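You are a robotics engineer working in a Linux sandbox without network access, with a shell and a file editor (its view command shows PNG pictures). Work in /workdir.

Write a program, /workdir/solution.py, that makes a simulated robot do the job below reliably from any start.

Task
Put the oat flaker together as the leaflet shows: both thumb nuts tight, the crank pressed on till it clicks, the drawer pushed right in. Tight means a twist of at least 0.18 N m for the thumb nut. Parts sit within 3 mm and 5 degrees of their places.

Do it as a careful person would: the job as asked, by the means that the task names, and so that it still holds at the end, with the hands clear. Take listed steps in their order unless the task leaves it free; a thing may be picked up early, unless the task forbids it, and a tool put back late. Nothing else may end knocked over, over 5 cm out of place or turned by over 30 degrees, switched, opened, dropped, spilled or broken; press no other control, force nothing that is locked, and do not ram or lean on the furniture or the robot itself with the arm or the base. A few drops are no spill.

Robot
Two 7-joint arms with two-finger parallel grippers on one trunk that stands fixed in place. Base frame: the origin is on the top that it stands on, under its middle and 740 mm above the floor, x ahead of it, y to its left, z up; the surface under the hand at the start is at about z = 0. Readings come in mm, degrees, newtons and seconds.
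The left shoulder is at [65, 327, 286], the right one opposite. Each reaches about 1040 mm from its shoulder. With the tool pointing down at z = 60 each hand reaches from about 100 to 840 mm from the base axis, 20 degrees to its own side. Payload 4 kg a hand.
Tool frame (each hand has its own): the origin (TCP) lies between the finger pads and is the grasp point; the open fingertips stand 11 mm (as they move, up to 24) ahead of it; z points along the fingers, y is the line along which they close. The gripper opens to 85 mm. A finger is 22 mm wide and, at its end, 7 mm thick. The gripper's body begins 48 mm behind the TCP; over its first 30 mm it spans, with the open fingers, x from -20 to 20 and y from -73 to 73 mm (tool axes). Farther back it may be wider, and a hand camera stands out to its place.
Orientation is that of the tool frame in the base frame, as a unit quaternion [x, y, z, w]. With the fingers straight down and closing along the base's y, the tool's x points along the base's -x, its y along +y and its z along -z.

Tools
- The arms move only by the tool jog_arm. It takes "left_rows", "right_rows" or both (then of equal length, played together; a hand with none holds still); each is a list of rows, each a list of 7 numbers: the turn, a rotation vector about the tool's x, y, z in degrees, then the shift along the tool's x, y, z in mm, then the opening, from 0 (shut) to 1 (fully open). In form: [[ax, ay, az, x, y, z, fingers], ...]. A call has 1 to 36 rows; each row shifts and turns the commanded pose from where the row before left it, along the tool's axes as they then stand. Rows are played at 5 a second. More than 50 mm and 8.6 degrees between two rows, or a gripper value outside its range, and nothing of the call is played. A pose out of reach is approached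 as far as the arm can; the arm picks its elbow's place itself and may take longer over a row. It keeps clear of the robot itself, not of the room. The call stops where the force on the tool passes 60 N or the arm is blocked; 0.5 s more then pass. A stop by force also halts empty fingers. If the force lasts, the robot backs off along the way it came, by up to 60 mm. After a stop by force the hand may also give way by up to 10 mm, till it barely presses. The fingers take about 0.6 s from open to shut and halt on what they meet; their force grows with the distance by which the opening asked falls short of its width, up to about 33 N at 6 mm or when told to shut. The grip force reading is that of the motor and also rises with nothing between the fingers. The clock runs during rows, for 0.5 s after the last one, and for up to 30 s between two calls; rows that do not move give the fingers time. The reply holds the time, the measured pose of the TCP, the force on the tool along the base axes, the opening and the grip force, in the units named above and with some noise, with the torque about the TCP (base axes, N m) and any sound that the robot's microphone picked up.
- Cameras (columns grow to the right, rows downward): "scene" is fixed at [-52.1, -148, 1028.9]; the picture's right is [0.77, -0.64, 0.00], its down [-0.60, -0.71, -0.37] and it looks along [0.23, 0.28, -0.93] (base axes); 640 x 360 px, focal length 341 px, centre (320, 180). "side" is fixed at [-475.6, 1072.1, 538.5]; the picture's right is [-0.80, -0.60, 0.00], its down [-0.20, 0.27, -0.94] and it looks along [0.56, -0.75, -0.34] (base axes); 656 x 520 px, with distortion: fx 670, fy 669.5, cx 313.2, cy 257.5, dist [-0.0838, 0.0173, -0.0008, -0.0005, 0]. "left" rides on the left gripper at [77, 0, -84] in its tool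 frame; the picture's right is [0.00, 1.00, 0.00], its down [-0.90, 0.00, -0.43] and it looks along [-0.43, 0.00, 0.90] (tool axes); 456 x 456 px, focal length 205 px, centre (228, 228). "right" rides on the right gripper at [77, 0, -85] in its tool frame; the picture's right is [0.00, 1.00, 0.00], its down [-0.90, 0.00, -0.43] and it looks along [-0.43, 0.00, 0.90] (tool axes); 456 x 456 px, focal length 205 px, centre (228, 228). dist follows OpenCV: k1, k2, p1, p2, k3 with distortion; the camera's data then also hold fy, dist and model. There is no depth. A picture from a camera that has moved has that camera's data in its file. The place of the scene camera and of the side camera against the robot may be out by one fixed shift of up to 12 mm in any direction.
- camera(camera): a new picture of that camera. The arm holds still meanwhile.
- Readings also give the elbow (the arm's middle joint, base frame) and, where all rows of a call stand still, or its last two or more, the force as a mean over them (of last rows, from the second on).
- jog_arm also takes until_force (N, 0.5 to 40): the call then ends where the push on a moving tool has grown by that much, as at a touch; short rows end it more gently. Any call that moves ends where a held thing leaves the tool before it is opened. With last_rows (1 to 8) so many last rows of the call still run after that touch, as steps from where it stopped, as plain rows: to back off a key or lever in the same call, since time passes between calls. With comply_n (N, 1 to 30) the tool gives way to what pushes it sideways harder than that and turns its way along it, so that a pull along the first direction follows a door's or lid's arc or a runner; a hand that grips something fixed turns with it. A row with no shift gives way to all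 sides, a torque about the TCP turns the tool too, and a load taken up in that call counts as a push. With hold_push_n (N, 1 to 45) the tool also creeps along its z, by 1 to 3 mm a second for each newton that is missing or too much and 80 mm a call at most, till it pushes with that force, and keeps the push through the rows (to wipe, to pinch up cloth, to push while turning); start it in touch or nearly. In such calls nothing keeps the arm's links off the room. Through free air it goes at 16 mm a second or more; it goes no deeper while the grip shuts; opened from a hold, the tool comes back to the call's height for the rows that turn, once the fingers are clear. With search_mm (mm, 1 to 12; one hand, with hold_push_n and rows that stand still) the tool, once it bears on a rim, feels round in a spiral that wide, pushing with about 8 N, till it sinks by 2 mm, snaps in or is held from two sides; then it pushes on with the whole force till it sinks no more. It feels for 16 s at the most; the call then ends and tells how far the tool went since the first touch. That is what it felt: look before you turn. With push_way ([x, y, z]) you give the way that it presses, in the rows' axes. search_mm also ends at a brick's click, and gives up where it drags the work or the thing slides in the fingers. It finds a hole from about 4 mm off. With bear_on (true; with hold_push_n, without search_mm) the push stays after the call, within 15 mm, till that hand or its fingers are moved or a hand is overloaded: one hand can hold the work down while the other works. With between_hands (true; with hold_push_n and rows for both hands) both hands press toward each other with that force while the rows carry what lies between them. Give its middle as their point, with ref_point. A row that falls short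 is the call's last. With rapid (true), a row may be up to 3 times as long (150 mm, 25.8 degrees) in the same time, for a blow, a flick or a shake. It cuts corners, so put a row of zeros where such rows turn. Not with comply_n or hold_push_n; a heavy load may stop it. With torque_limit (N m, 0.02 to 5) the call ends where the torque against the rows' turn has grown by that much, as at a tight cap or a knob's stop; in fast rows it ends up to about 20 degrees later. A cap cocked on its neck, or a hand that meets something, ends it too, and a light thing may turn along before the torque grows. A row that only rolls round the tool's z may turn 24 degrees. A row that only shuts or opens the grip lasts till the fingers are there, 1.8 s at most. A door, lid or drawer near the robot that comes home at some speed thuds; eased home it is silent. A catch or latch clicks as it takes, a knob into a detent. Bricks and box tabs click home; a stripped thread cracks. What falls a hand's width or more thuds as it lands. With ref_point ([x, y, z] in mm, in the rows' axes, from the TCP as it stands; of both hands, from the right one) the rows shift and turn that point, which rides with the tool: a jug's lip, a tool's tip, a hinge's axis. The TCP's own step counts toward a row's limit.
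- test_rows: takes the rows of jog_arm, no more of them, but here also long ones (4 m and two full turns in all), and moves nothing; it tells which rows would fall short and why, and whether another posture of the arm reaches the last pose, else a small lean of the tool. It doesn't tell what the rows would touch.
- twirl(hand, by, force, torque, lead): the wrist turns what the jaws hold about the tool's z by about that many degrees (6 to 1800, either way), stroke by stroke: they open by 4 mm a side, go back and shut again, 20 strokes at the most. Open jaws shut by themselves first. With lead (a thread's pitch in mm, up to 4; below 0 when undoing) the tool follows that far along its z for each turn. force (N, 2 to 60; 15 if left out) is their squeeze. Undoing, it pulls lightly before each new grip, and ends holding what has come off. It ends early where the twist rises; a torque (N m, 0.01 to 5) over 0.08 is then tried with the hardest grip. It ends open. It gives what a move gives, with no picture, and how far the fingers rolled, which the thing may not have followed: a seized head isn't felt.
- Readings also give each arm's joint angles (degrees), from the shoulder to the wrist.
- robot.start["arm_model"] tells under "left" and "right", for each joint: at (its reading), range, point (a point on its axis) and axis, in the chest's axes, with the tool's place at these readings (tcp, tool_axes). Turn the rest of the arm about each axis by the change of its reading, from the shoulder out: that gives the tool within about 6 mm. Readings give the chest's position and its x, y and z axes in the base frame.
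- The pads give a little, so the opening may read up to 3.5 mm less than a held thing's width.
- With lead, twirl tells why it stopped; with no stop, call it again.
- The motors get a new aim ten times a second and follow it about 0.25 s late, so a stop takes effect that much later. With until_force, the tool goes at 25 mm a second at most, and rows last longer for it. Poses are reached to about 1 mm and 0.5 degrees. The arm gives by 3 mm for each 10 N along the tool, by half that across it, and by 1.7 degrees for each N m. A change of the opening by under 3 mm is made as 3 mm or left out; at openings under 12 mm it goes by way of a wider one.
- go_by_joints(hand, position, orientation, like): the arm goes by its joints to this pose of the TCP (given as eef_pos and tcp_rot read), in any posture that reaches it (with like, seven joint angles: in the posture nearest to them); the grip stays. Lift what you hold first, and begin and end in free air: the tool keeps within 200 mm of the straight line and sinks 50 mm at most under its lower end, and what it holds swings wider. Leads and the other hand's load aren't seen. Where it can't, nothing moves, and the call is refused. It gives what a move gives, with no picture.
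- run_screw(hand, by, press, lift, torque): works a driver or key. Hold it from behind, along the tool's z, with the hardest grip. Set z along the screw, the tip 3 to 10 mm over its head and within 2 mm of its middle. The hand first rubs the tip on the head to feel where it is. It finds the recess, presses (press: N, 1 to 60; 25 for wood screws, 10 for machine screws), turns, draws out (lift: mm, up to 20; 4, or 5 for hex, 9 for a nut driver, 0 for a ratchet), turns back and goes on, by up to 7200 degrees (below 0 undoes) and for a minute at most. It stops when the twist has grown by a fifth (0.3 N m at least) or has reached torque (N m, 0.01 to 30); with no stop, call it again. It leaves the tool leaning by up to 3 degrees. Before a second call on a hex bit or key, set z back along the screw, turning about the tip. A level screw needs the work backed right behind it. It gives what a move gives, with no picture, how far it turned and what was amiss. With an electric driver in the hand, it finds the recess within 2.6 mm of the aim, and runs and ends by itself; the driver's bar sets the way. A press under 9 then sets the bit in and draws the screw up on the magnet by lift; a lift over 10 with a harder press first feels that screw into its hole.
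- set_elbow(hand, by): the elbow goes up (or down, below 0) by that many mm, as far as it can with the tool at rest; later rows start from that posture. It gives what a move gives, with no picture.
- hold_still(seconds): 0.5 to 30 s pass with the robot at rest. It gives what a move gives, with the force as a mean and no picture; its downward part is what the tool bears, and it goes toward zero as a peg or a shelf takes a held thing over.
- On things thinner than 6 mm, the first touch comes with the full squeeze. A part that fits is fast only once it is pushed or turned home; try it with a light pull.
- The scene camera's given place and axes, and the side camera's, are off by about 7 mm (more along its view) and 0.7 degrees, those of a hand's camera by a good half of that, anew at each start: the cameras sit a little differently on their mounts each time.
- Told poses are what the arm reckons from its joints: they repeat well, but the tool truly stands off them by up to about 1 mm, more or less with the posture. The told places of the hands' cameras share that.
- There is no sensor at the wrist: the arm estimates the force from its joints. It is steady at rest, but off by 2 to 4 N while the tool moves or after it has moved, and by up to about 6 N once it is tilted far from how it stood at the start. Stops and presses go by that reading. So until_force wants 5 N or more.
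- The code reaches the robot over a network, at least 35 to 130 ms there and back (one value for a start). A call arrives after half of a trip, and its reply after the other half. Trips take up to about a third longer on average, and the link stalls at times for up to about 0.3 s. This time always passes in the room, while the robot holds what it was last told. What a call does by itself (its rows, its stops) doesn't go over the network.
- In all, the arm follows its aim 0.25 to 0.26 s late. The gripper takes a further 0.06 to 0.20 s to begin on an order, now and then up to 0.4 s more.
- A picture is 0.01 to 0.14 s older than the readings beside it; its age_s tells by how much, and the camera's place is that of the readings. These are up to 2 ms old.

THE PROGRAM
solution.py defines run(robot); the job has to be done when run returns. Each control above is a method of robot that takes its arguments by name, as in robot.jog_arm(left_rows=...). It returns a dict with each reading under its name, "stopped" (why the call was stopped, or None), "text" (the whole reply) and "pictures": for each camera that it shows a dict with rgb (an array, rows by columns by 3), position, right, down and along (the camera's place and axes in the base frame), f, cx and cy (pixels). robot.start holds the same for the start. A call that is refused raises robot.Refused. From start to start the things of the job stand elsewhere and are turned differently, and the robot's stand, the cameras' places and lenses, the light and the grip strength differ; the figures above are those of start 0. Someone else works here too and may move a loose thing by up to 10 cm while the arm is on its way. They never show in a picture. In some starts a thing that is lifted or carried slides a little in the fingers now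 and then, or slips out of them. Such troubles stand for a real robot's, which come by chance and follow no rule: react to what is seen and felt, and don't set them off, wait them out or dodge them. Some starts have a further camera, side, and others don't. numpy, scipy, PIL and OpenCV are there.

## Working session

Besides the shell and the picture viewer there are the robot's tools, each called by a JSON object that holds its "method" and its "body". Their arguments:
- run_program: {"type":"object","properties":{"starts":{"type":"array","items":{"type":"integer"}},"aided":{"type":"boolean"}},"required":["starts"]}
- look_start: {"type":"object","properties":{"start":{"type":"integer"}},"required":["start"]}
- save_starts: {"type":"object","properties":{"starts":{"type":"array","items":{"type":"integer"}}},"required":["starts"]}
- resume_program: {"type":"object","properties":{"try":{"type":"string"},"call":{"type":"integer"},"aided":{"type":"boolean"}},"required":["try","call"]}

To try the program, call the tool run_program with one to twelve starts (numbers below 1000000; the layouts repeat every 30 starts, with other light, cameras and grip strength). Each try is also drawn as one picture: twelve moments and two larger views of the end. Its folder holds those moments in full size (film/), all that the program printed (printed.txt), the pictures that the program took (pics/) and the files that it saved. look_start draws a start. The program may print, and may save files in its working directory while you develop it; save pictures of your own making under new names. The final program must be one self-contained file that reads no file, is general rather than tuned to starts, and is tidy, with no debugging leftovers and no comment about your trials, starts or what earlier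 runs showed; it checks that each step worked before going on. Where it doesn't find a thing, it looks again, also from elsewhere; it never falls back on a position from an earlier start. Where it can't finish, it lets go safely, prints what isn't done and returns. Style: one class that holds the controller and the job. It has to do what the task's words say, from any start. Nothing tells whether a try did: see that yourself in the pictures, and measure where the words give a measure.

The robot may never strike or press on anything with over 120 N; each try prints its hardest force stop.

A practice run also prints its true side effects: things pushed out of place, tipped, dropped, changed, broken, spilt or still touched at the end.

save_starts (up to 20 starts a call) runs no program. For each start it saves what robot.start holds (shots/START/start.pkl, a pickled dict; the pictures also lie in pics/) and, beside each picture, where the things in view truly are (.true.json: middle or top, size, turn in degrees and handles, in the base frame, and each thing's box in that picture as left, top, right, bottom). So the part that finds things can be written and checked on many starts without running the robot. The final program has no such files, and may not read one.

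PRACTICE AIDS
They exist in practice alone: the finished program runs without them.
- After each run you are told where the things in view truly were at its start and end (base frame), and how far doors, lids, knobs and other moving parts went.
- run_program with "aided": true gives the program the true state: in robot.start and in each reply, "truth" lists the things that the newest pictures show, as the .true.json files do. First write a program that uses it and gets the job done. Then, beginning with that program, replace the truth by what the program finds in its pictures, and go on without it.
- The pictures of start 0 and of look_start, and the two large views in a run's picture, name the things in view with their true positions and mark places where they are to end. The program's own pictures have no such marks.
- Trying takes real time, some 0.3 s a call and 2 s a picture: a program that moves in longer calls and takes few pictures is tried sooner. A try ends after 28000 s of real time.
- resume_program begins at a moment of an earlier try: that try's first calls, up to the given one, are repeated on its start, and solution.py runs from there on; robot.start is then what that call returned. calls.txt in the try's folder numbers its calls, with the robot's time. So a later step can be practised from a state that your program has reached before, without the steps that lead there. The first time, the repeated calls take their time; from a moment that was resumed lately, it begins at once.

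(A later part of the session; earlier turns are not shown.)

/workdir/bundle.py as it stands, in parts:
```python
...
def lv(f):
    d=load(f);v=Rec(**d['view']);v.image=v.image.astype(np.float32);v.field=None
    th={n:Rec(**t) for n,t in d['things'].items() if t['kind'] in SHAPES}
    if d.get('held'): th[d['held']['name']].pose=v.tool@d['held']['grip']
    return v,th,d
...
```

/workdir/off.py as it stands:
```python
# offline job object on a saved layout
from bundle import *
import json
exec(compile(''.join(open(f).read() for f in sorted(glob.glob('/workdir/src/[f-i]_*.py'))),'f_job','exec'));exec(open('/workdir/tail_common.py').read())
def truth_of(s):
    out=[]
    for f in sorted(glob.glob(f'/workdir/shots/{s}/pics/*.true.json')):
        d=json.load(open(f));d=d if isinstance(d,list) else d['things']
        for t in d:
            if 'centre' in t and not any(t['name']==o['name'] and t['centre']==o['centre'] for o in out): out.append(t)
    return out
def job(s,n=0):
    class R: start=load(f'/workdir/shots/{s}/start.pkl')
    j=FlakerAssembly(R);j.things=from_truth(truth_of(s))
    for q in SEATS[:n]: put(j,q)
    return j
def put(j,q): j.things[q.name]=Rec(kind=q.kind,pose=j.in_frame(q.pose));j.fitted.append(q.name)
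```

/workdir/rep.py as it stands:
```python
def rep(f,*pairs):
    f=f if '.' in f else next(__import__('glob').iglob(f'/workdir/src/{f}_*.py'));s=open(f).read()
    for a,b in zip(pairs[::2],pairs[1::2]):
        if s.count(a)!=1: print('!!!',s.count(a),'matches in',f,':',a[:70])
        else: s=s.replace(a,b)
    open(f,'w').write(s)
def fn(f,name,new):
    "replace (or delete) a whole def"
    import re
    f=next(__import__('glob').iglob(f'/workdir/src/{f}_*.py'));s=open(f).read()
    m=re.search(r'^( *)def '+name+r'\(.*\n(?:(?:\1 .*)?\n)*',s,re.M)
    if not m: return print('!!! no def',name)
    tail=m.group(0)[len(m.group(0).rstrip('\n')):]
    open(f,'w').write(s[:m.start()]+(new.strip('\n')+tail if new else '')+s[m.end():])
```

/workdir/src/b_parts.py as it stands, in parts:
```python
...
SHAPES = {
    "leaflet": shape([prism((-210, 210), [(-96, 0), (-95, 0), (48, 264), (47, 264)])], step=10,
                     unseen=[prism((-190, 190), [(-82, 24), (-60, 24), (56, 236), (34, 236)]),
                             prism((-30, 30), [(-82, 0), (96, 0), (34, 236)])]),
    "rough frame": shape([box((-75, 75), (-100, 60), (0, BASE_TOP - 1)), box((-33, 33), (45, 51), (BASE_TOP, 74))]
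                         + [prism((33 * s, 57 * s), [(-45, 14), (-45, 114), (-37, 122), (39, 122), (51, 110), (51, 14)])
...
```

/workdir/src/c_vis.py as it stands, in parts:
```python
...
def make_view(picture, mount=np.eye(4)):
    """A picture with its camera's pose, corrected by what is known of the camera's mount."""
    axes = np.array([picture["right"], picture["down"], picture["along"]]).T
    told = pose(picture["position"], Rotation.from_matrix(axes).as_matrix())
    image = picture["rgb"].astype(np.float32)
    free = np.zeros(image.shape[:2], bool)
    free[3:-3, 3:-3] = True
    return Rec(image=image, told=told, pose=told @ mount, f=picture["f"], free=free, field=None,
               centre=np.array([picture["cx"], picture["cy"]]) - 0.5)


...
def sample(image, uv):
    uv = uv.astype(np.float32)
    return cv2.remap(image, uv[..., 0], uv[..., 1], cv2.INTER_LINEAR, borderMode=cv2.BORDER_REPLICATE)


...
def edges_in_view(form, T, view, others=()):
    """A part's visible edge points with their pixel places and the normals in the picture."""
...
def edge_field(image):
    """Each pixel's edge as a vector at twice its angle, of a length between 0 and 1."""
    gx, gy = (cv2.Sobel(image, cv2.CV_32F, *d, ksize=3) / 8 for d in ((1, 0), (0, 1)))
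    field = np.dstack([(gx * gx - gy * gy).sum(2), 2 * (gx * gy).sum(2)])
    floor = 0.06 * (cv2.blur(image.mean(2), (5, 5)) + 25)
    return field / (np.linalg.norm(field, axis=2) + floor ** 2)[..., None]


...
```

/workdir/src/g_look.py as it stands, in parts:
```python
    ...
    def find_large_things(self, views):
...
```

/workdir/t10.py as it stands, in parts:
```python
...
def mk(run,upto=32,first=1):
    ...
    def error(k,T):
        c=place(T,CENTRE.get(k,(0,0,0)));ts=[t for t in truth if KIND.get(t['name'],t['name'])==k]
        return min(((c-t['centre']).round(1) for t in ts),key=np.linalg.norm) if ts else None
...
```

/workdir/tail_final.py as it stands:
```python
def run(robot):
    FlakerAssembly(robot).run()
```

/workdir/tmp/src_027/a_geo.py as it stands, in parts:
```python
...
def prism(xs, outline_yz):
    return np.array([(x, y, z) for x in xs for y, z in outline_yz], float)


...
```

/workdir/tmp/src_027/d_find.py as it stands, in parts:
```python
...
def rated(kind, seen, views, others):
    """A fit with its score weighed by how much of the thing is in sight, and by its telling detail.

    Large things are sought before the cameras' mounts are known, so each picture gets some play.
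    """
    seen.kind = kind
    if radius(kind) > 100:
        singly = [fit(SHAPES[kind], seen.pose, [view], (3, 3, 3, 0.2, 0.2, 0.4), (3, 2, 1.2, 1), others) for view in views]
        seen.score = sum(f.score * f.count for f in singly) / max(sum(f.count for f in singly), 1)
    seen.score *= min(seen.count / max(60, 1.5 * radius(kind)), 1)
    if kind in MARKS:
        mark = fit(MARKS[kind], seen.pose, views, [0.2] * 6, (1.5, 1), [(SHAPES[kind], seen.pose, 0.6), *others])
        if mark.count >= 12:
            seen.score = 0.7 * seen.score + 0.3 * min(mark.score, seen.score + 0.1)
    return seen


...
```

View /workdir/tmp/o.png

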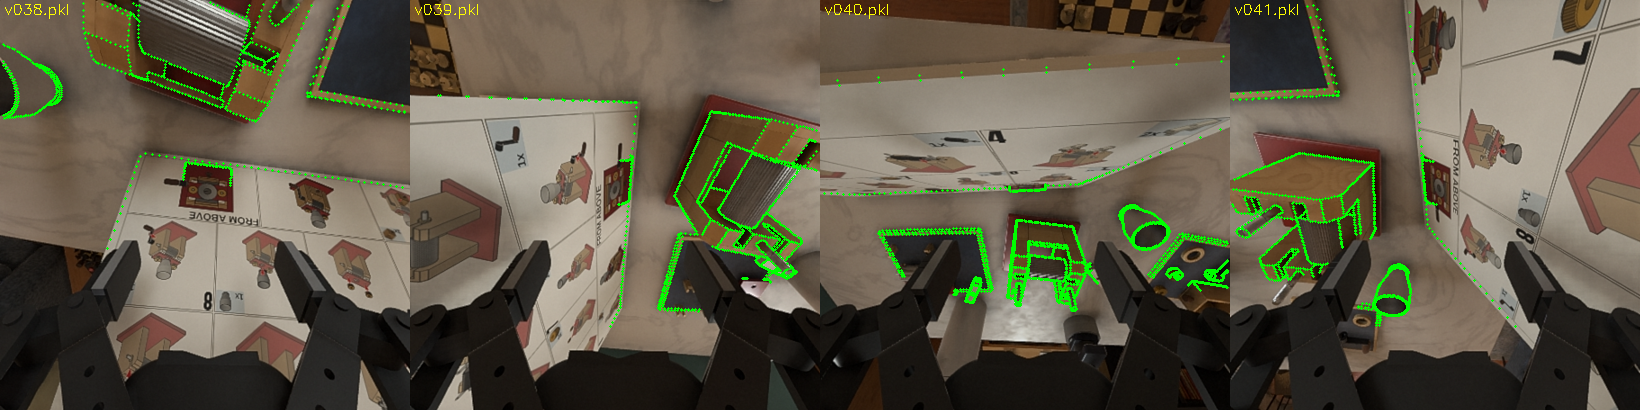

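```bash
cd /workdir; awk '/== plan hopper/{f=1} f' runs/029_start70/log.txt | grep -v press | cut -c1-170; echo; awk '/== plan hopper/{f=1} f' runs/029_start65/log.txt | grep -v press | cut -c1-170 | head -70
```

```text
== plan hopper [('right', 0.4, 0), None] 997.5
  lying hopper [ 0.63  0.35  1.11  0.05 -0.09 -0.06] 0.61 of 0.56 [v73] err [ 0.6  1.4 -0. ] tilt 1.1/0
picked hopper right lean 0 width 56.0 [ 26.8  23.2  21.5 133.2 -19.4  26.6  51.5]
  held [-1.74  0.34  0.45 -0.54 -0.86  0.  ] 0.58 225 [v74] err [0.5 0.2 0.4] tilt 1.1/1
  frame [-0.04  0.59  0.74 -0.03  0.24  0.36] 0.59 315 [v74] err [-0.1  1.4 -0.1] tilt 0.2/0
  held [-0.04  0.06 -0.32 -0.16 -0.18  0.  ] 0.56 225 [v75] err [-0.   0.1  0.3] tilt 0.0/0
  frame [-0.4   0.14  0.5   0.03  0.14 -0.13] 0.57 319 [v75] err [-0.3  1.6  0.4] tilt 0.4/0
  insert left 6.5 off [-0.67 -0.39  6.53] [-1.8 -3.3  2.9] True
  search: stopped in row 3 (right hand): it sank and bears again, or is held from two sides; the commanded pose is now the measured one [-0.77 -0.99 -0.67  0.29 -0.15  0.
  frame [-0.18 -0.48 -0.56  0.01  0.04 -0.14] 0.58 239 [v76] err [-0.4  1.1 -0.1] tilt 0.4/0
  seat hopper [ 0.41  0.48 -0.15] 0.51 267 [v76] err [0.2 1.2 0.5] tilt 0.3/0
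== plan crank [None, None] 1034.7
Setback with the crank: there is no way to take hold of the crank
  stock crank 0.4 [v80] err [491.9 367.4  -6.5] tilt 90.3/90
== plan crank [None, None] 1089.8
Setback with the crank: there is no way to take hold of the crank
  stock crank [] []
  stock one board 0.62 [v92] err [ -0.4   1.2 -18.2] tilt 1.4/0
  stock other board 0.57 [v92] err [ -1.7  -0.8 -10.7] tilt 0.3/0
  stock drawer 0.51 [v92] err [ 0.3 -0.7 -1.8] tilt 1.3/0
  stock crank 0.42 [v92] err [0.5 0.6 1.5] tilt 89.6/90
  stock other board 0.58 [v96] err [ -0.8  -0.2 -11.4] tilt 0.3/0
  stock drawer 0.6 [v96] err [ 0.2 -0.1 -0.4] tilt 0.3/0
  stock crank 0.42 [v96] err [-0.6 -0.1  0.3] tilt 89.9/90
== plan crank [('right', 3.0, 20), None] 1224.4
  lying crank [-0.03  0.68  0.53 -0.13 -0.18 -0.43] 0.46 of 0.42 [v98] err [-0.9  0.4  1. ] tilt 89.7/90
picked crank right lean 20 width 4.8 [  10.7   38.9   23.9  120.7  -16.8   44.5 -157.5]
  held [-1.56 -0.08  2.4   0.13  2.   -0.23] 0.81 78 [v99] err [ 2.7 -0.6 -1.6] tilt 89.8/90
  frame [ 0.23 -0.53 -0.68 -0.17 -0.13  0.16] 0.59 355 [v99] err [-0.4  0.8 -0.8] tilt 0.3/0
  held [ 0.24  0.45 -0.02  0.18 -0.   -0.47] 0.6 98 [v100] err [ 2.7 -0.1 -0.6] tilt 89.6/90
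  frame [ 0.61 -0.05 -0.16 -0.09 -0.04 -0.29] 0.58 397 [v100] err [ 0.2  0.9 -1. ] tilt 0.3/0
  insert left -0.5 off [ 0.7   0.33 -0.36] [-1.6 -6.3  0.6] False
  sound ['heard: snap'] snap
  relaxed [-1.2 -6.   1. ] [-0.9  1.7 -1.4]
  frame [-0.96  0.23  0.6  -0.03 -0.03  0.29] 0.59 1253 [v104] err [-0.8  0.1 -0.4] tilt 0.3/0
  seat crank [ 1.33 -0.66  0.67] 0.59 889 [v104] err [ 0.3  0.5 -1. ] tilt 90.4/90
== plan drawer [('right', 7.8, -45), ('left', 3.9, 10)] 1322.3
  lying drawer [-0.57 -1.06  0.93 -0.22 -0.01 -0.14] 0.63 of 0.6 [v106] err [-0.4 -1.1  0.5] tilt 0.5/0
picked drawer left lean 10 width 62.0 [ 64.8  63.2 -26.5  55.2  25.1  56.4   4.5]
  held [ 0.04  0.36  1.13  0.27  0.55 -0.17] 0.53 220 [v107] err [-0.1 -1.2 -0.6] tilt 0.6/0
== plan drawer [('right', 0.3, 0), None] 1376.6
  lying drawer [ 0.19  2.4  -1.19  0.39  0.29  0.15] 0.52 of 0.6 [v109] err [ 0.4  0.3 -1.4] tilt 0.2/0
picked drawer right lean 0 width 62.0 [ 16.2  41.3 -17.5 106.3  19.6  35.2  74.6]
  held [-0.73 -0.12 -0.76  0.11 -0.61  0.08] 0.52 224 [v110] err [ 0.7  1.  -0.7] tilt 0.6/1
  held [ 0.21  0.15 -0.28  0.34 -0.08  0.33] 0.59 223 [v111] err [ 0.4  0.2 -0.5] tilt 0.9/1
  insert left 52.1 off [-50.91  11.27  -1.21] [-2.4 -1.3  2.4] False
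  frame [ 0.34 -0.03 -0.14  0.32 -0.02 -0.03] 0.6 929 [v115] err [-0.5 -0.4 -0.6] tilt 0.2/0
  seat drawer [-0.11 52.71  0.25] 0.6 1397 [v115] err [-0.1 -0.3 -0.7] tilt 0.4/0
  drawer None 4.463441493152254 [-1.2 -0.9  1.1]
  drawer None -0.7256320280787062 [-3.9 -1.9  2.6]
  frame [ 0.8  -0.16 -0.4   0.03 -0.35  0.22] 0.58 1190 [v119] err [-0.2 -0.6 -1.1] tilt 0.2/0
  seat drawer [-1.52  0.61 -0.6 ] 0.48 703 [v119] err [-0.2 -0.2 -0.3] tilt 1.0/0
The oat flaker is assembled.

== plan hopper [('right', 0.9, -10), None] 900.9
  lying hopper [-0.32  0.07  1.15  0.36  0.08  2.98] 0.43 of 0.78 [v73] err [99.1 16.4 -1.3] tilt 0.2/5
Setback with the hopper: the hopper is not where it was
  stock one board 0.75 [v77] err [-0.1  1.7 -9.8] tilt 0.2/0
  stock drawer 0.76 [v77] err [-0.1  0.8  0.1] tilt 0.1/0
  stock hopper 0.68 [v77] err [-0.1 -0.3  0.5] tilt 0.2/0
  stock crank 0.71 [v77] err [-0.2  0.3  1. ] tilt 90.3/90
== plan hopper [('right', 1.9, -20), None] 944.7
  lying hopper [ 0.39  0.27  0.87  0.26 -0.02  2.96] 0.65 of 0.68 [v79] err [ 0.2 -0.2  1.3] tilt 0.3/0
picked hopper right lean -20 width 58.0 [-46.7  27.1  11.4 133.2  -1.2  39.6  13.9]
Setback with the hopper: the hopper slipped out of the fingers
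  stock one board 0.81 [v82] err [  0.3   1.3 -10. ] tilt 0.3/0
  stock drawer 0.78 [v82] err [ 0.1  1.2 -0.1] tilt 0.0/0
  stock hopper 0.31 [v82] err [160.2 283.8  13.1] tilt 179.9/77
  stock crank 0.75 [v82] err [-0.1  1.   0.4] tilt 89.9/90
  stock one board 0.83 [v94] err [  0.3   0.8 -10.9] tilt 0.1/0
  stock other board 0.77 [v94] err [ -0.    1.5 -16.6] tilt 0.8/0
  stock drawer 0.75 [v94] err [ 0.2  1.1 -0.3] tilt 0.2/0
  stock hopper 0.34 [v94] err [351.8 949.    1.1] tilt 91.4/77
  stock crank 0.7 [v94] err [0.5 1.  0.1] tilt 90.2/90
  stock hopper 0.36 [v98] err [168.6 337.   13.2] tilt 77.4/77
Setback with the hopper: the hopper is nowhere to be seen
  stock one board 0.78 [v110] err [  0.    0.7 -10.9] tilt 0.5/0
  stock other board 0.77 [v110] err [  0.6   1.9 -16.9] tilt 0.9/0
  stock drawer 0.71 [v110] err [ 0.3  0.6 -0.9] tilt 0.1/0
  stock hopper 0.43 [v110] err [8.3 3.3 2. ] tilt 79.1/77
  stock crank 0.69 [v110] err [0.8 0.4 0. ] tilt 90.2/90
  stock drawer 0.78 [v114] err [ 0.1  1.5 -0. ] tilt 0.2/0
  stock hopper 0.73 [v114] err [ 0.5 -0.2 -0.6] tilt 76.8/77
== plan hopper [('right', 5.1, -36), None] 1278.8
  lying hopper [ 0.12 -0.51  0.73 -0.25 -0.07 -0.2 ] 0.76 of 0.73 [v116] err [ 0.5 -0.7  0.3] tilt 76.5/77
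picked hopper right lean -36 width 57.2 [-50.   50.1  26.9 104.5 -21.   68.3  16.3]
  held [2.11 0.05 1.6  0.06 0.04 0.05] 0.73 123 [v117] err [-0.1  0.3  1.4] tilt 0.0/1
  held [ 0.39 -0.07 -0.74 -0.12  0.   -0.1 ] 0.74 122 [v118] err [ 0.6 -0.3  1.5] tilt 0.1/1
  insert left 1.6 off [-0.18  0.03  1.58] [ 0.9 -1.8  0.6] True
  frame [ 0.2   0.03 -0.26  0.04  0.1   0.26] 0.77 211 [v119] err [ 0.5 -0.  -0.2] tilt 0.1/0
  seat hopper [ 0.11  0.01 -0.44] 0.86 176 [v119] err [ 0.8 -0.3  0.8] tilt 0.1/0
== plan crank [('right', 3.1, 20), None] 1323.0
  lying crank [-0.73  0.09  0.73  0.11 -0.1  -0.11] 0.73 of 0.69 [v121] err [0.  0.4 0.8] tilt 90.3/90
picked crank right lean 20 width 4.8 [  23.5   44.2   40.7  117.7  -29.5   51.5 -143.5]
  held [ 0.    0.19  0.2   0.05  0.04 -0.49] 0.88 78 [v122] err [0.1 0.1 0.5] tilt 89.8/90
  frame [-0.24 -0.24  0.63 -0.14  0.01 -0.06] 0.84 343 [v122] err [ 0.2 -0.1  0.4] tilt 0.0/0
  held [ 0.05 -0.16 -0.4  -0.13  0.04 -0.04] 0.88 77 [v123] err [-0.1 -0.5  0. ] tilt 89.7/90
  frame [-0.11 -0.38 -0.17 -0.02  0.03  0.01] 0.8 389 [v123] err [ 0.2 -0.4  0.3] tilt 0.1/0
  insert left 14.9 off [ -2.95 -14.64  -0.85] [-1.1 -3.7 -1.1] True
  search: stopped in row 3 (right hand): it sank and bears again, or is held from two sides; the commanded pose is now the measured one [-0.05  1.16  0.65 -1.69  0.52 -0.
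  sound ['heard: snap'] snap
  relaxed [ 0.4 -1.3 -1.1] [-2.1  2.2  0.2]
  frame [ 0.1   0.44  0.23  0.05 -0.08  0.06] 0.8 1220 [v127] err [ 0.1 -0.1  0.5] tilt 0.0/0
  seat crank [ 1.13 -0.19  0.5 ] 0.81 898 [v127] err [ 0.1  0.4 -0.2] tilt 90.3/90
== plan drawer [('left', 6.5, -10), ('left', 3.8, 10)] 1419.3
  lying drawer [ 0.29 -1.2   0.95 -0.28  0.05 -0.21] 0.74 of 0.78 [v129] err [0.4 0.4 0.9] tilt 0.1/0
picked drawer left lean 10 width 62.0 [ 61.5  64.2 -31.4  54.9  30.2  57.7   1.2]
  held [-0.28 -0.31  0.58 -0.06  0.16  0.09] 0.61 220 [v130] err [ 0.   0.2 -0.1] tilt 0.1/0
== plan drawer [('right', 0.2, 0), None] 1469.5
  lying drawer [ 0.51 -0.06 -0.92  0.02 -0.15  0.13] 0.72 of 0.78 [v132] err [ 0.9 -0.6 -0.8] tilt 0.3/0
picked drawer right lean 0 width 62.0 [ 13.3  40.8 -23.1 109.8  27.   34.6  66.3]
  held [-0.41  0.4  -0.15  0.26 -0.49  0.14] 0.73 222 [v133] err [ 1.3  0.1 -0.9] tilt 0.6/0
  held [-0.01 -0.22 -0.54 -0.09  0.09 -0.06] 0.79 220 [v134] err [ 0.8  0.3 -0.5] tilt 0.2/1
  insert left 52.3 off [-50.52  13.63  -0.32] [-0.4 -0.5 -0.7] False
  frame [ 0.17 -0.42  0.05  0.06  0.08 -0.09] 0.73 954 [v138] err [ 0.4 -0.5  0.6] tilt 0.1/0
  seat drawer [-0.09 53.84  0.59] 0.7 1297 [v138] err [ 0.6 -0.1 -0. ] tilt 0.4/0
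  drawer None 5.171739533798838 [-1.2 -0.8  0.8]
  drawer None -0.18622397865077375 [-6.3 -0.2  0.4]
  frame [ 0.22 -0.22  0.13 -0.18 -0.13  0.05] 0.72 1298 [v142] err [ 0.5 -0.5  0.6] tilt 0.1/0
  seat drawer [-0.46  0.14 -0.3 ] 0.63 696 [v142] err [ 0.6 -0.9  1. ] tilt 0.3/0
The oat flaker is assembled.
```

```bash
cd /workdir && python - <<'E'
from rep import *
rep('c','''    image = picture["rgb"].astype(np.float32)
''','''    image = np.ascontiguousarray(picture["rgb"], np.uint8)
''','''borderMode=cv2.BORDER_REPLICATE)
''','''borderMode=cv2.BORDER_REPLICATE).astype(np.float32)
''','image.mean(2), (5, 5)','image.mean(2, np.float32), (5, 5)')
rep('b','''                             prism((-30, 30), [(-82, 0), (96, 0), (34, 236)])]),''','''                             prism((-208, 208), [(-94, 0), (-40, 0), (-40, 98)]),
                             prism((-30, 30), [(-82, 0), (96, 0), (34, 236)])]),''')
rep('d','''    seen.score *= min(seen.count''','''    screened = max(sum(len(edges_in_view(SHAPES[kind], seen.pose, view)[0]) for view in views) - seen.count, 0)
    seen.score -= max(seen.score - 0.3, 0) * (screened / (screened + seen.count + 1)) ** 2
    seen.score *= min(seen.count''')
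rep('bundle.py','v.image=v.image.astype(np.float32);','')
E
grep -h camera runs/029_start*/log.txt; grep stock runs/029_start70/log.txt | head -12; grep stock runs/029_start64/log.txt; (python t10.py runs/029_start70 | grep -v stock > tmp/a.txt & python t10.py runs/029_start67 | grep -v stock > tmp/b.txt; wait; cat tmp/a.txt tmp/b.txt)
```

```text
left camera [-0.65 -0.23  2.29  0.05 -0.38 -0.24] frame [325.03 164.46   0.08] 0.75 6
right camera [-2.02  1.33  8.07  0.04  0.02  0.23] frame [324.99 164.79  -0.16] 0.71 6
left camera [ 3.87 -6.34  7.43 -0.22  0.16  0.09] frame [282.74  26.63   0.2 ] 0.74 6
right camera [-2.69  1.83  1.31  0.43  0.37 -0.02] frame [282.68  25.74  -0.23] 0.74 6
left camera [ 1.44  2.86 -4.39  0.33 -0.17 -0.06] frame [340.56 108.71  -0.38] 0.63 6
right camera [-1.12 -1.39  3.42 -0.26 -0.12 -0.09] frame [340.01 109.89  -0.25] 0.73 6
left camera [ 0.47  0.65  1.35 -0.3   0.1  -0.28] frame [319.78  99.03  -0.05] 0.77 6
right camera [ 5.72  3.07 -0.71 -0.17 -0.23 -0.03] frame [319.6   99.03  -0.17] 0.62 6
left camera [ 6.9   2.2  -2.82  0.09 -0.09 -0.38] frame [326.87  74.82  -0.82] 0.56 6
right camera [ -2.3    0.33 -10.41  -0.43  -0.29  -0.04] frame [327.74  75.05  -0.87] 0.62 6
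left camera [-2.63 -1.39  2.84  0.39  0.01 -0.02] frame [351.76  55.28   0.41] 0.67 6
right camera [  0.78  -0.58 -14.41  -0.15  -0.09   0.11] frame [351.84  55.35   0.2 ] 0.8 6
left camera [ 1.51  2.47 -4.17 -0.22 -0.   -0.06] frame [325.09 120.89  -1.83] 0.69 6
right camera [-2.84 -1.81 -2.1  -0.08 -0.05 -0.08] frame [325.99 120.3   -1.01] 0.7 6
left camera [-0.43  1.57 -0.04 -0.03  0.16  0.17] frame [336.71  52.15  -0.74] 0.6 6
right camera [ -2.75   3.93 -14.81  -0.23  -0.03   0.15] frame [336.47  52.6   -0.36] 0.66 6
left camera [ 3.68  0.78  3.35 -0.19 -0.38 -0.11] frame [345.59  71.15  -0.23] 0.62 6
right camera [-1.37  2.75 -1.79 -0.23  0.22  0.18] frame [345.    72.34  -0.28] 0.69 6
left camera [  0.81   4.01 -11.14  -0.03   0.08   0.18] frame [325.74  93.85  -1.15] 0.72 6
right camera [-0.04  3.96  4.42 -0.16 -0.63 -0.24] frame [325.17  94.44  -0.44] 0.72 6
left camera [-4.3   3.25 -7.88  0.19  0.04 -0.07] frame [316.91  70.62  -1.14] 0.58 6
right camera [ 0.66  0.74 -3.5  -0.03  0.08 -0.07] frame [317.02  71.55  -0.71] 0.57 6
left camera [  4.06  -2.18 -10.69  -0.43   0.27   0.11] frame [277.99 186.01  -0.3 ] 0.57 6
right camera [ 2.45 -4.67  4.46 -0.34  0.16  0.24] frame [279.15 184.73  -0.49] 0.6 6
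  stock one board 0.5 [v32] err [  0.    0.6 -18.5] tilt 0.5/0
  stock other board 0.5 [v32] err [ -0.5   0.3 -11.5] tilt 0.4/0
  stock drawer 0.61 [v32] err [ 0.1 -0.3 -0.5] tilt 0.2/0
  stock hopper 0.56 [v32] err [ 0.1  1.1 -1.1] tilt 1.0/0
  stock cover 0.54 [v32] err [ 0.8 -0.4 -1.4] tilt 0.2/0
  stock long roller 0.45 [v32] err [ 0.6 -0.9 -0. ] tilt 90.3/90
  stock short roller 0.58 [v32] err [ 0.7 -0.1 -0.6] tilt 89.5/90
  stock crank 0.46 [v32] err [219.4 491.5   0.7] tilt 90.0/90
  stock left block 0.58 [v32] err [-0.4  0.  -0.6] tilt 0.2/0
  stock right block 0.57 [v32] err [-0.3  0.4 -1.8] tilt 12.3/12
  stock left nut 0.65 [v32] err [-0.1  0.3  0.4] tilt 0.4/0
  stock right nut 0.65 [v32] err [ 0.1 -0.3 -0.1] tilt 0.6/0
  stock one board 0.64 [v32] err [  0.2  -0.9 -11.5] tilt 0.3/0
  stock other board 0.63 [v32] err [298.2   0.7 -14.3] tilt 1.0/0
    board [(0.5, 1025, 0), (0.5, 1128, 0), (0.49, 1027, 0), (0.49, 1124, 0), (0.3, 1042, 94), (0.29, 1186, 17), (0.28, 1186, 17)]
    board [(0.5, 1128, 0), (0.49, 1124, 0), (0.29, 1186, 17), (0.28, 1186, 17), (0.26, 1182, 18), (0.25, 1178, 19), (0.24, 1178, 19)]
    drawer [(0.61, 2315, 0), (0.61, 2315, 0), (0.61, 2313, 0), (0.6, 2315, 0), (0.49, 2291, 20), (0.49, 2287, 20), (0.49, 2287, 20)]
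    hopper [(0.56, 1250, 1), (0.5, 1249, 1), (0.2, 936, 174), (0.17, 907, 165), (0.17, 1353, 658), (0.16, 928, 159), (0.15, 963, 164)]
    cover [(0.54, 1565, 0), (0.53, 1565, 0), (0.37, 1113, 646), (0.37, 1114, 646), (0.37, 394, 746), (0.32, 1434, 616), (0.32, 1436, 615)]
    long roller [(0.45, 1159, 1), (0.33, 1210, 67), (0.32, 1209, 67), (0.31, 1197, 27), (0.3, 1206, 60), (0.27, 1169, 60), (0.22, 1106, 675)]
    short roller [(0.59, 914, 0), (0.52, 909, 0), (0.26, 868, 655), (0.25, 382, 925), (0.25, 698, 291), (0.23, 775, 340), (0.22, 741, 783)]
    crank [(0.39, 1472, 0), (0.34, 1436, 0), (0.33, 679, 126), (0.28, 1274, 783), (0.27, 1111, 758), (0.24, 1137, 664), (0.23, 1112, 784)]
    block [(0.58, 999, 0), (0.57, 1051, 0), (0.53, 1032, 0), (0.51, 1053, 0), (0.32, 1027, 2), (0.32, 992, 1), (0.31, 1058, 2)]
    block [(0.57, 1051, 0), (0.51, 1053, 0), (0.51, 1053, 0), (0.51, 1053, 0), (0.25, 938, 64), (0.2, 1013, 166), (0.19, 573, 666)]
    nut [(0.66, 718, 0), (0.65, 691, 0), (0.61, 695, 0), (0.61, 708, 0), (0.42, 443, 671), (0.4, 1060, 0), (0.38, 1038, 0)]
    nut [(0.65, 691, 0), (0.61, 695, 0), (0.42, 443, 671), (0.38, 1038, 0), (0.27, 718, 589), (0.26, 746, 4), (0.23, 437, 592)]
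runs/029_start70 50.57757067680359 290 MB
    board [(0.62, 1124, 0), (0.62, 1124, 0), (0.53, 985, 1), (0.5, 984, 1), (0.38, 1120, 13), (0.35, 1044, 14), (0.32, 1003, 84)]
    board [(0.53, 985, 1), (0.5, 984, 1), (0.35, 1044, 14), (0.32, 1003, 84), (0.26, 1100, 19), (0.25, 1114, 62), (0.24, 1047, 86)]
    drawer [(0.65, 2389, 0), (0.65, 2389, 0), (0.65, 2389, 0), (0.65, 2389, 0), (0.56, 2364, 19), (0.55, 2364, 19), (0.55, 2364, 19)]
    hopper [(0.39, 1241, 0), (0.33, 1246, 0), (0.26, 927, 363), (0.21, 932, 375), (0.21, 906, 369), (0.21, 1369, 418), (0.19, 972, 372)]
    cover [(0.57, 1506, 1), (0.51, 1505, 1), (0.39, 1181, 638), (0.37, 553, 713), (0.37, 772, 736), (0.36, 1120, 639), (0.35, 1424, 612)]
    long roller [(0.45, 1166, 0), (0.3, 1237, 67), (0.3, 1237, 67), (0.29, 1227, 28), (0.29, 1248, 60), (0.29, 1247, 60), (0.19, 1238, 62)]
    short roller [(0.53, 941, 1), (0.21, 858, 174), (0.2, 610, 742), (0.19, 841, 24), (0.19, 646, 762), (0.18, 920, 623), (0.16, 918, 624)]
    crank [(0.48, 1451, 0), (0.36, 697, 130), (0.35, 669, 124), (0.34, 1452, 4), (0.29, 1254, 779), (0.28, 1412, 105), (0.25, 1133, 691)]
    block [(0.65, 994, 0), (0.61, 1080, 0), (0.59, 995, 0), (0.59, 996, 0), (0.33, 1063, 1), (0.3, 970, 1), (0.3, 1074, 1)]
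    block [(0.61, 1080, 0), (0.55, 1080, 0), (0.55, 1081, 0), (0.31, 574, 171), (0.29, 602, 605), (0.26, 634, 601), (0.26, 859, 63)]
    nut [(0.71, 705, 1), (0.7, 684, 1), (0.69, 705, 1), (0.65, 687, 1), (0.47, 687, 62), (0.46, 998, 62), (0.44, 993, 62)]
    nut [(0.7, 684, 1), (0.65, 687, 1), (0.47, 687, 62), (0.46, 998, 62), (0.44, 993, 62), (0.43, 1019, 1), (0.38, 489, 663)]
runs/029_start67 52.00102686882019 296 MB
```

```bash
cd /workdir && cat > t11.py <<'E'
from t10 import *
s0=search
def search(kind,chart,floors,known,guesses=()):
    f=s0(kind,chart,floors,known,guesses);k='frame' if kind=='rough frame' else kind
    print('   ',kind,[(round(s.score,2),s.count,int(np.linalg.norm(j.error(k,s.pose)[:2]))) for s in f[:6]]);return f
for run in sys.argv[1:]:
    j,views=mk(run,12)
    for v in views: v.pose=v.told
    print(run);j.find_large_things(views)
E
(python t10.py runs/029_start64 | grep -v stock > tmp/a.txt & python t11.py runs/029_start{64,67,70,71} > tmp/b.txt; wait; cat tmp/a.txt tmp/b.txt); python ov.py tmp/o.png 4 0.9 runs/029_start64/v0{07,08,10,20}.pkl
```

```text
    board [(0.64, 1187, 0), (0.64, 1188, 0), (0.57, 1023, 0), (0.56, 1023, 0), (0.37, 1094, 19), (0.33, 1173, 19), (0.32, 1121, 19)]
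    board [(0.57, 1023, 0), (0.56, 1023, 0), (0.37, 1094, 19), (0.32, 1121, 19), (0.32, 1000, 86), (0.26, 1060, 56), (0.24, 1094, 59)]
    drawer [(0.64, 2309, 0), (0.64, 2310, 0), (0.64, 2309, 0), (0.64, 2309, 0), (0.51, 2291, 20), (0.51, 2294, 20), (0.51, 2296, 20)]
    hopper [(0.37, 1195, 1), (0.31, 1196, 1), (0.28, 952, 434), (0.22, 792, 454), (0.22, 937, 444), (0.21, 1471, 403), (0.2, 1011, 443)]
    cover [(0.56, 1539, 1), (0.54, 1539, 1), (0.41, 417, 738), (0.38, 1536, 648), (0.38, 1454, 765), (0.37, 1509, 649), (0.35, 1398, 765)]
    long roller [(0.5, 1229, 0), (0.36, 1246, 27), (0.34, 1256, 66), (0.34, 1256, 66), (0.3, 1243, 60), (0.3, 1240, 60), (0.28, 1259, 0)]
    short roller [(0.56, 951, 1), (0.51, 948, 1), (0.25, 783, 721), (0.25, 728, 779), (0.24, 636, 742), (0.24, 777, 670), (0.23, 865, 647)]
    crank [(0.48, 1475, 1), (0.43, 1474, 0), (0.33, 903, 699), (0.3, 1311, 779), (0.29, 1456, 18), (0.28, 709, 130), (0.25, 1134, 775)]
    block [(0.6, 1120, 0), (0.57, 1130, 0), (0.56, 998, 0), (0.54, 999, 0), (0.35, 1073, 1), (0.33, 960, 2), (0.33, 981, 2)]
    block [(0.56, 998, 0), (0.54, 999, 0), (0.51, 992, 0), (0.51, 992, 0), (0.27, 632, 699), (0.26, 834, 106), (0.26, 1372, 553)]
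    nut [(0.64, 706, 0), (0.62, 725, 0), (0.6, 706, 0), (0.59, 703, 0), (0.41, 684, 62), (0.39, 1023, 62), (0.39, 1023, 63)]
    nut [(0.62, 725, 0), (0.59, 703, 0), (0.41, 684, 62), (0.39, 1023, 62), (0.39, 1023, 63), (0.38, 1078, 0), (0.35, 457, 664)]
runs/029_start64 52.24783802032471 299 MB
runs/029_start64
runs/029_start67
runs/029_start70
runs/029_start71
```

View /workdir/tmp/o.png

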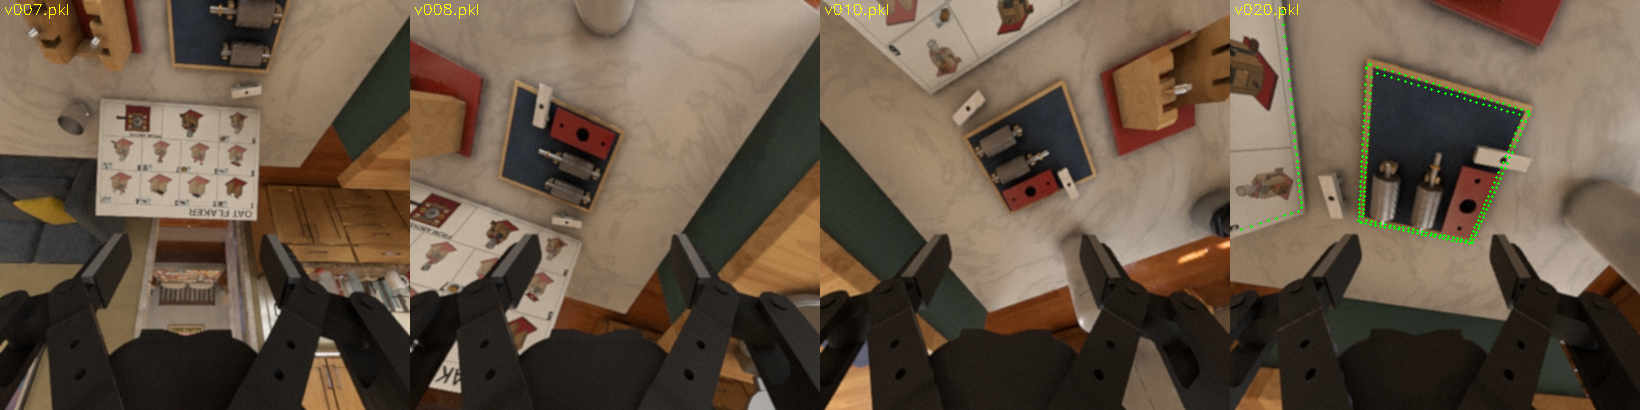

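```bash
cd /workdir && wc -l src/*.py && cat build.sh
```

```text
off.py = offline job on saved layouts; t4.py N.. prints plan per seat. Crank is pinched by its handle (plate pinch collides with cover). Regrasp needed: drawer 1,20,22,23,27,28; long roller 27; block 13.
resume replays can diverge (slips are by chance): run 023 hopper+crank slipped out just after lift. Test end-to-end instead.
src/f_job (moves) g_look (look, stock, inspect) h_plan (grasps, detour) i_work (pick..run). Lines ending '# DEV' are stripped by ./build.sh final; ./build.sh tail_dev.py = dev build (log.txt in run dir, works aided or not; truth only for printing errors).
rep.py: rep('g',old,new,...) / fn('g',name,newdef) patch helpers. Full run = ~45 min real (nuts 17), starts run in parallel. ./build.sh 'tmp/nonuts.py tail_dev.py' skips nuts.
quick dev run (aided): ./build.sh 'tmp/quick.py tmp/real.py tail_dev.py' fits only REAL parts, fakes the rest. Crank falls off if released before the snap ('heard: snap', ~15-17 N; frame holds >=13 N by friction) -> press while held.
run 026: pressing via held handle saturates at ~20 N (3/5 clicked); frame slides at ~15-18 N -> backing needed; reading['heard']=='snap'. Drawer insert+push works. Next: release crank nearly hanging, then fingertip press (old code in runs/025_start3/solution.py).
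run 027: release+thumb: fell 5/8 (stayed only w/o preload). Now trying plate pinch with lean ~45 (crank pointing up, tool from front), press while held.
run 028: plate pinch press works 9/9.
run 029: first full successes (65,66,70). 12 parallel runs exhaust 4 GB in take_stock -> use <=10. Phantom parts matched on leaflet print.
  213 src/a_geo.py
  282 src/b_parts.py
  200 src/c_vis.py
  143 src/d_find.py
  281 src/f_job.py
  256 src/g_look.py
   94 src/h_plan.py
  300 src/i_work.py
 1769 total
#!/bin/bash
# ./build.sh final | ./build.sh <tail files>
cd /workdir
if [ "$1" = final ]; then cat src/[a-i]_*.py tail_final.py | grep -v '# DEV$' > solution.py
else cat src/[a-i]_*.py tail_common.py $1 > solution.py; fi
python -m py_compile solution.py
```

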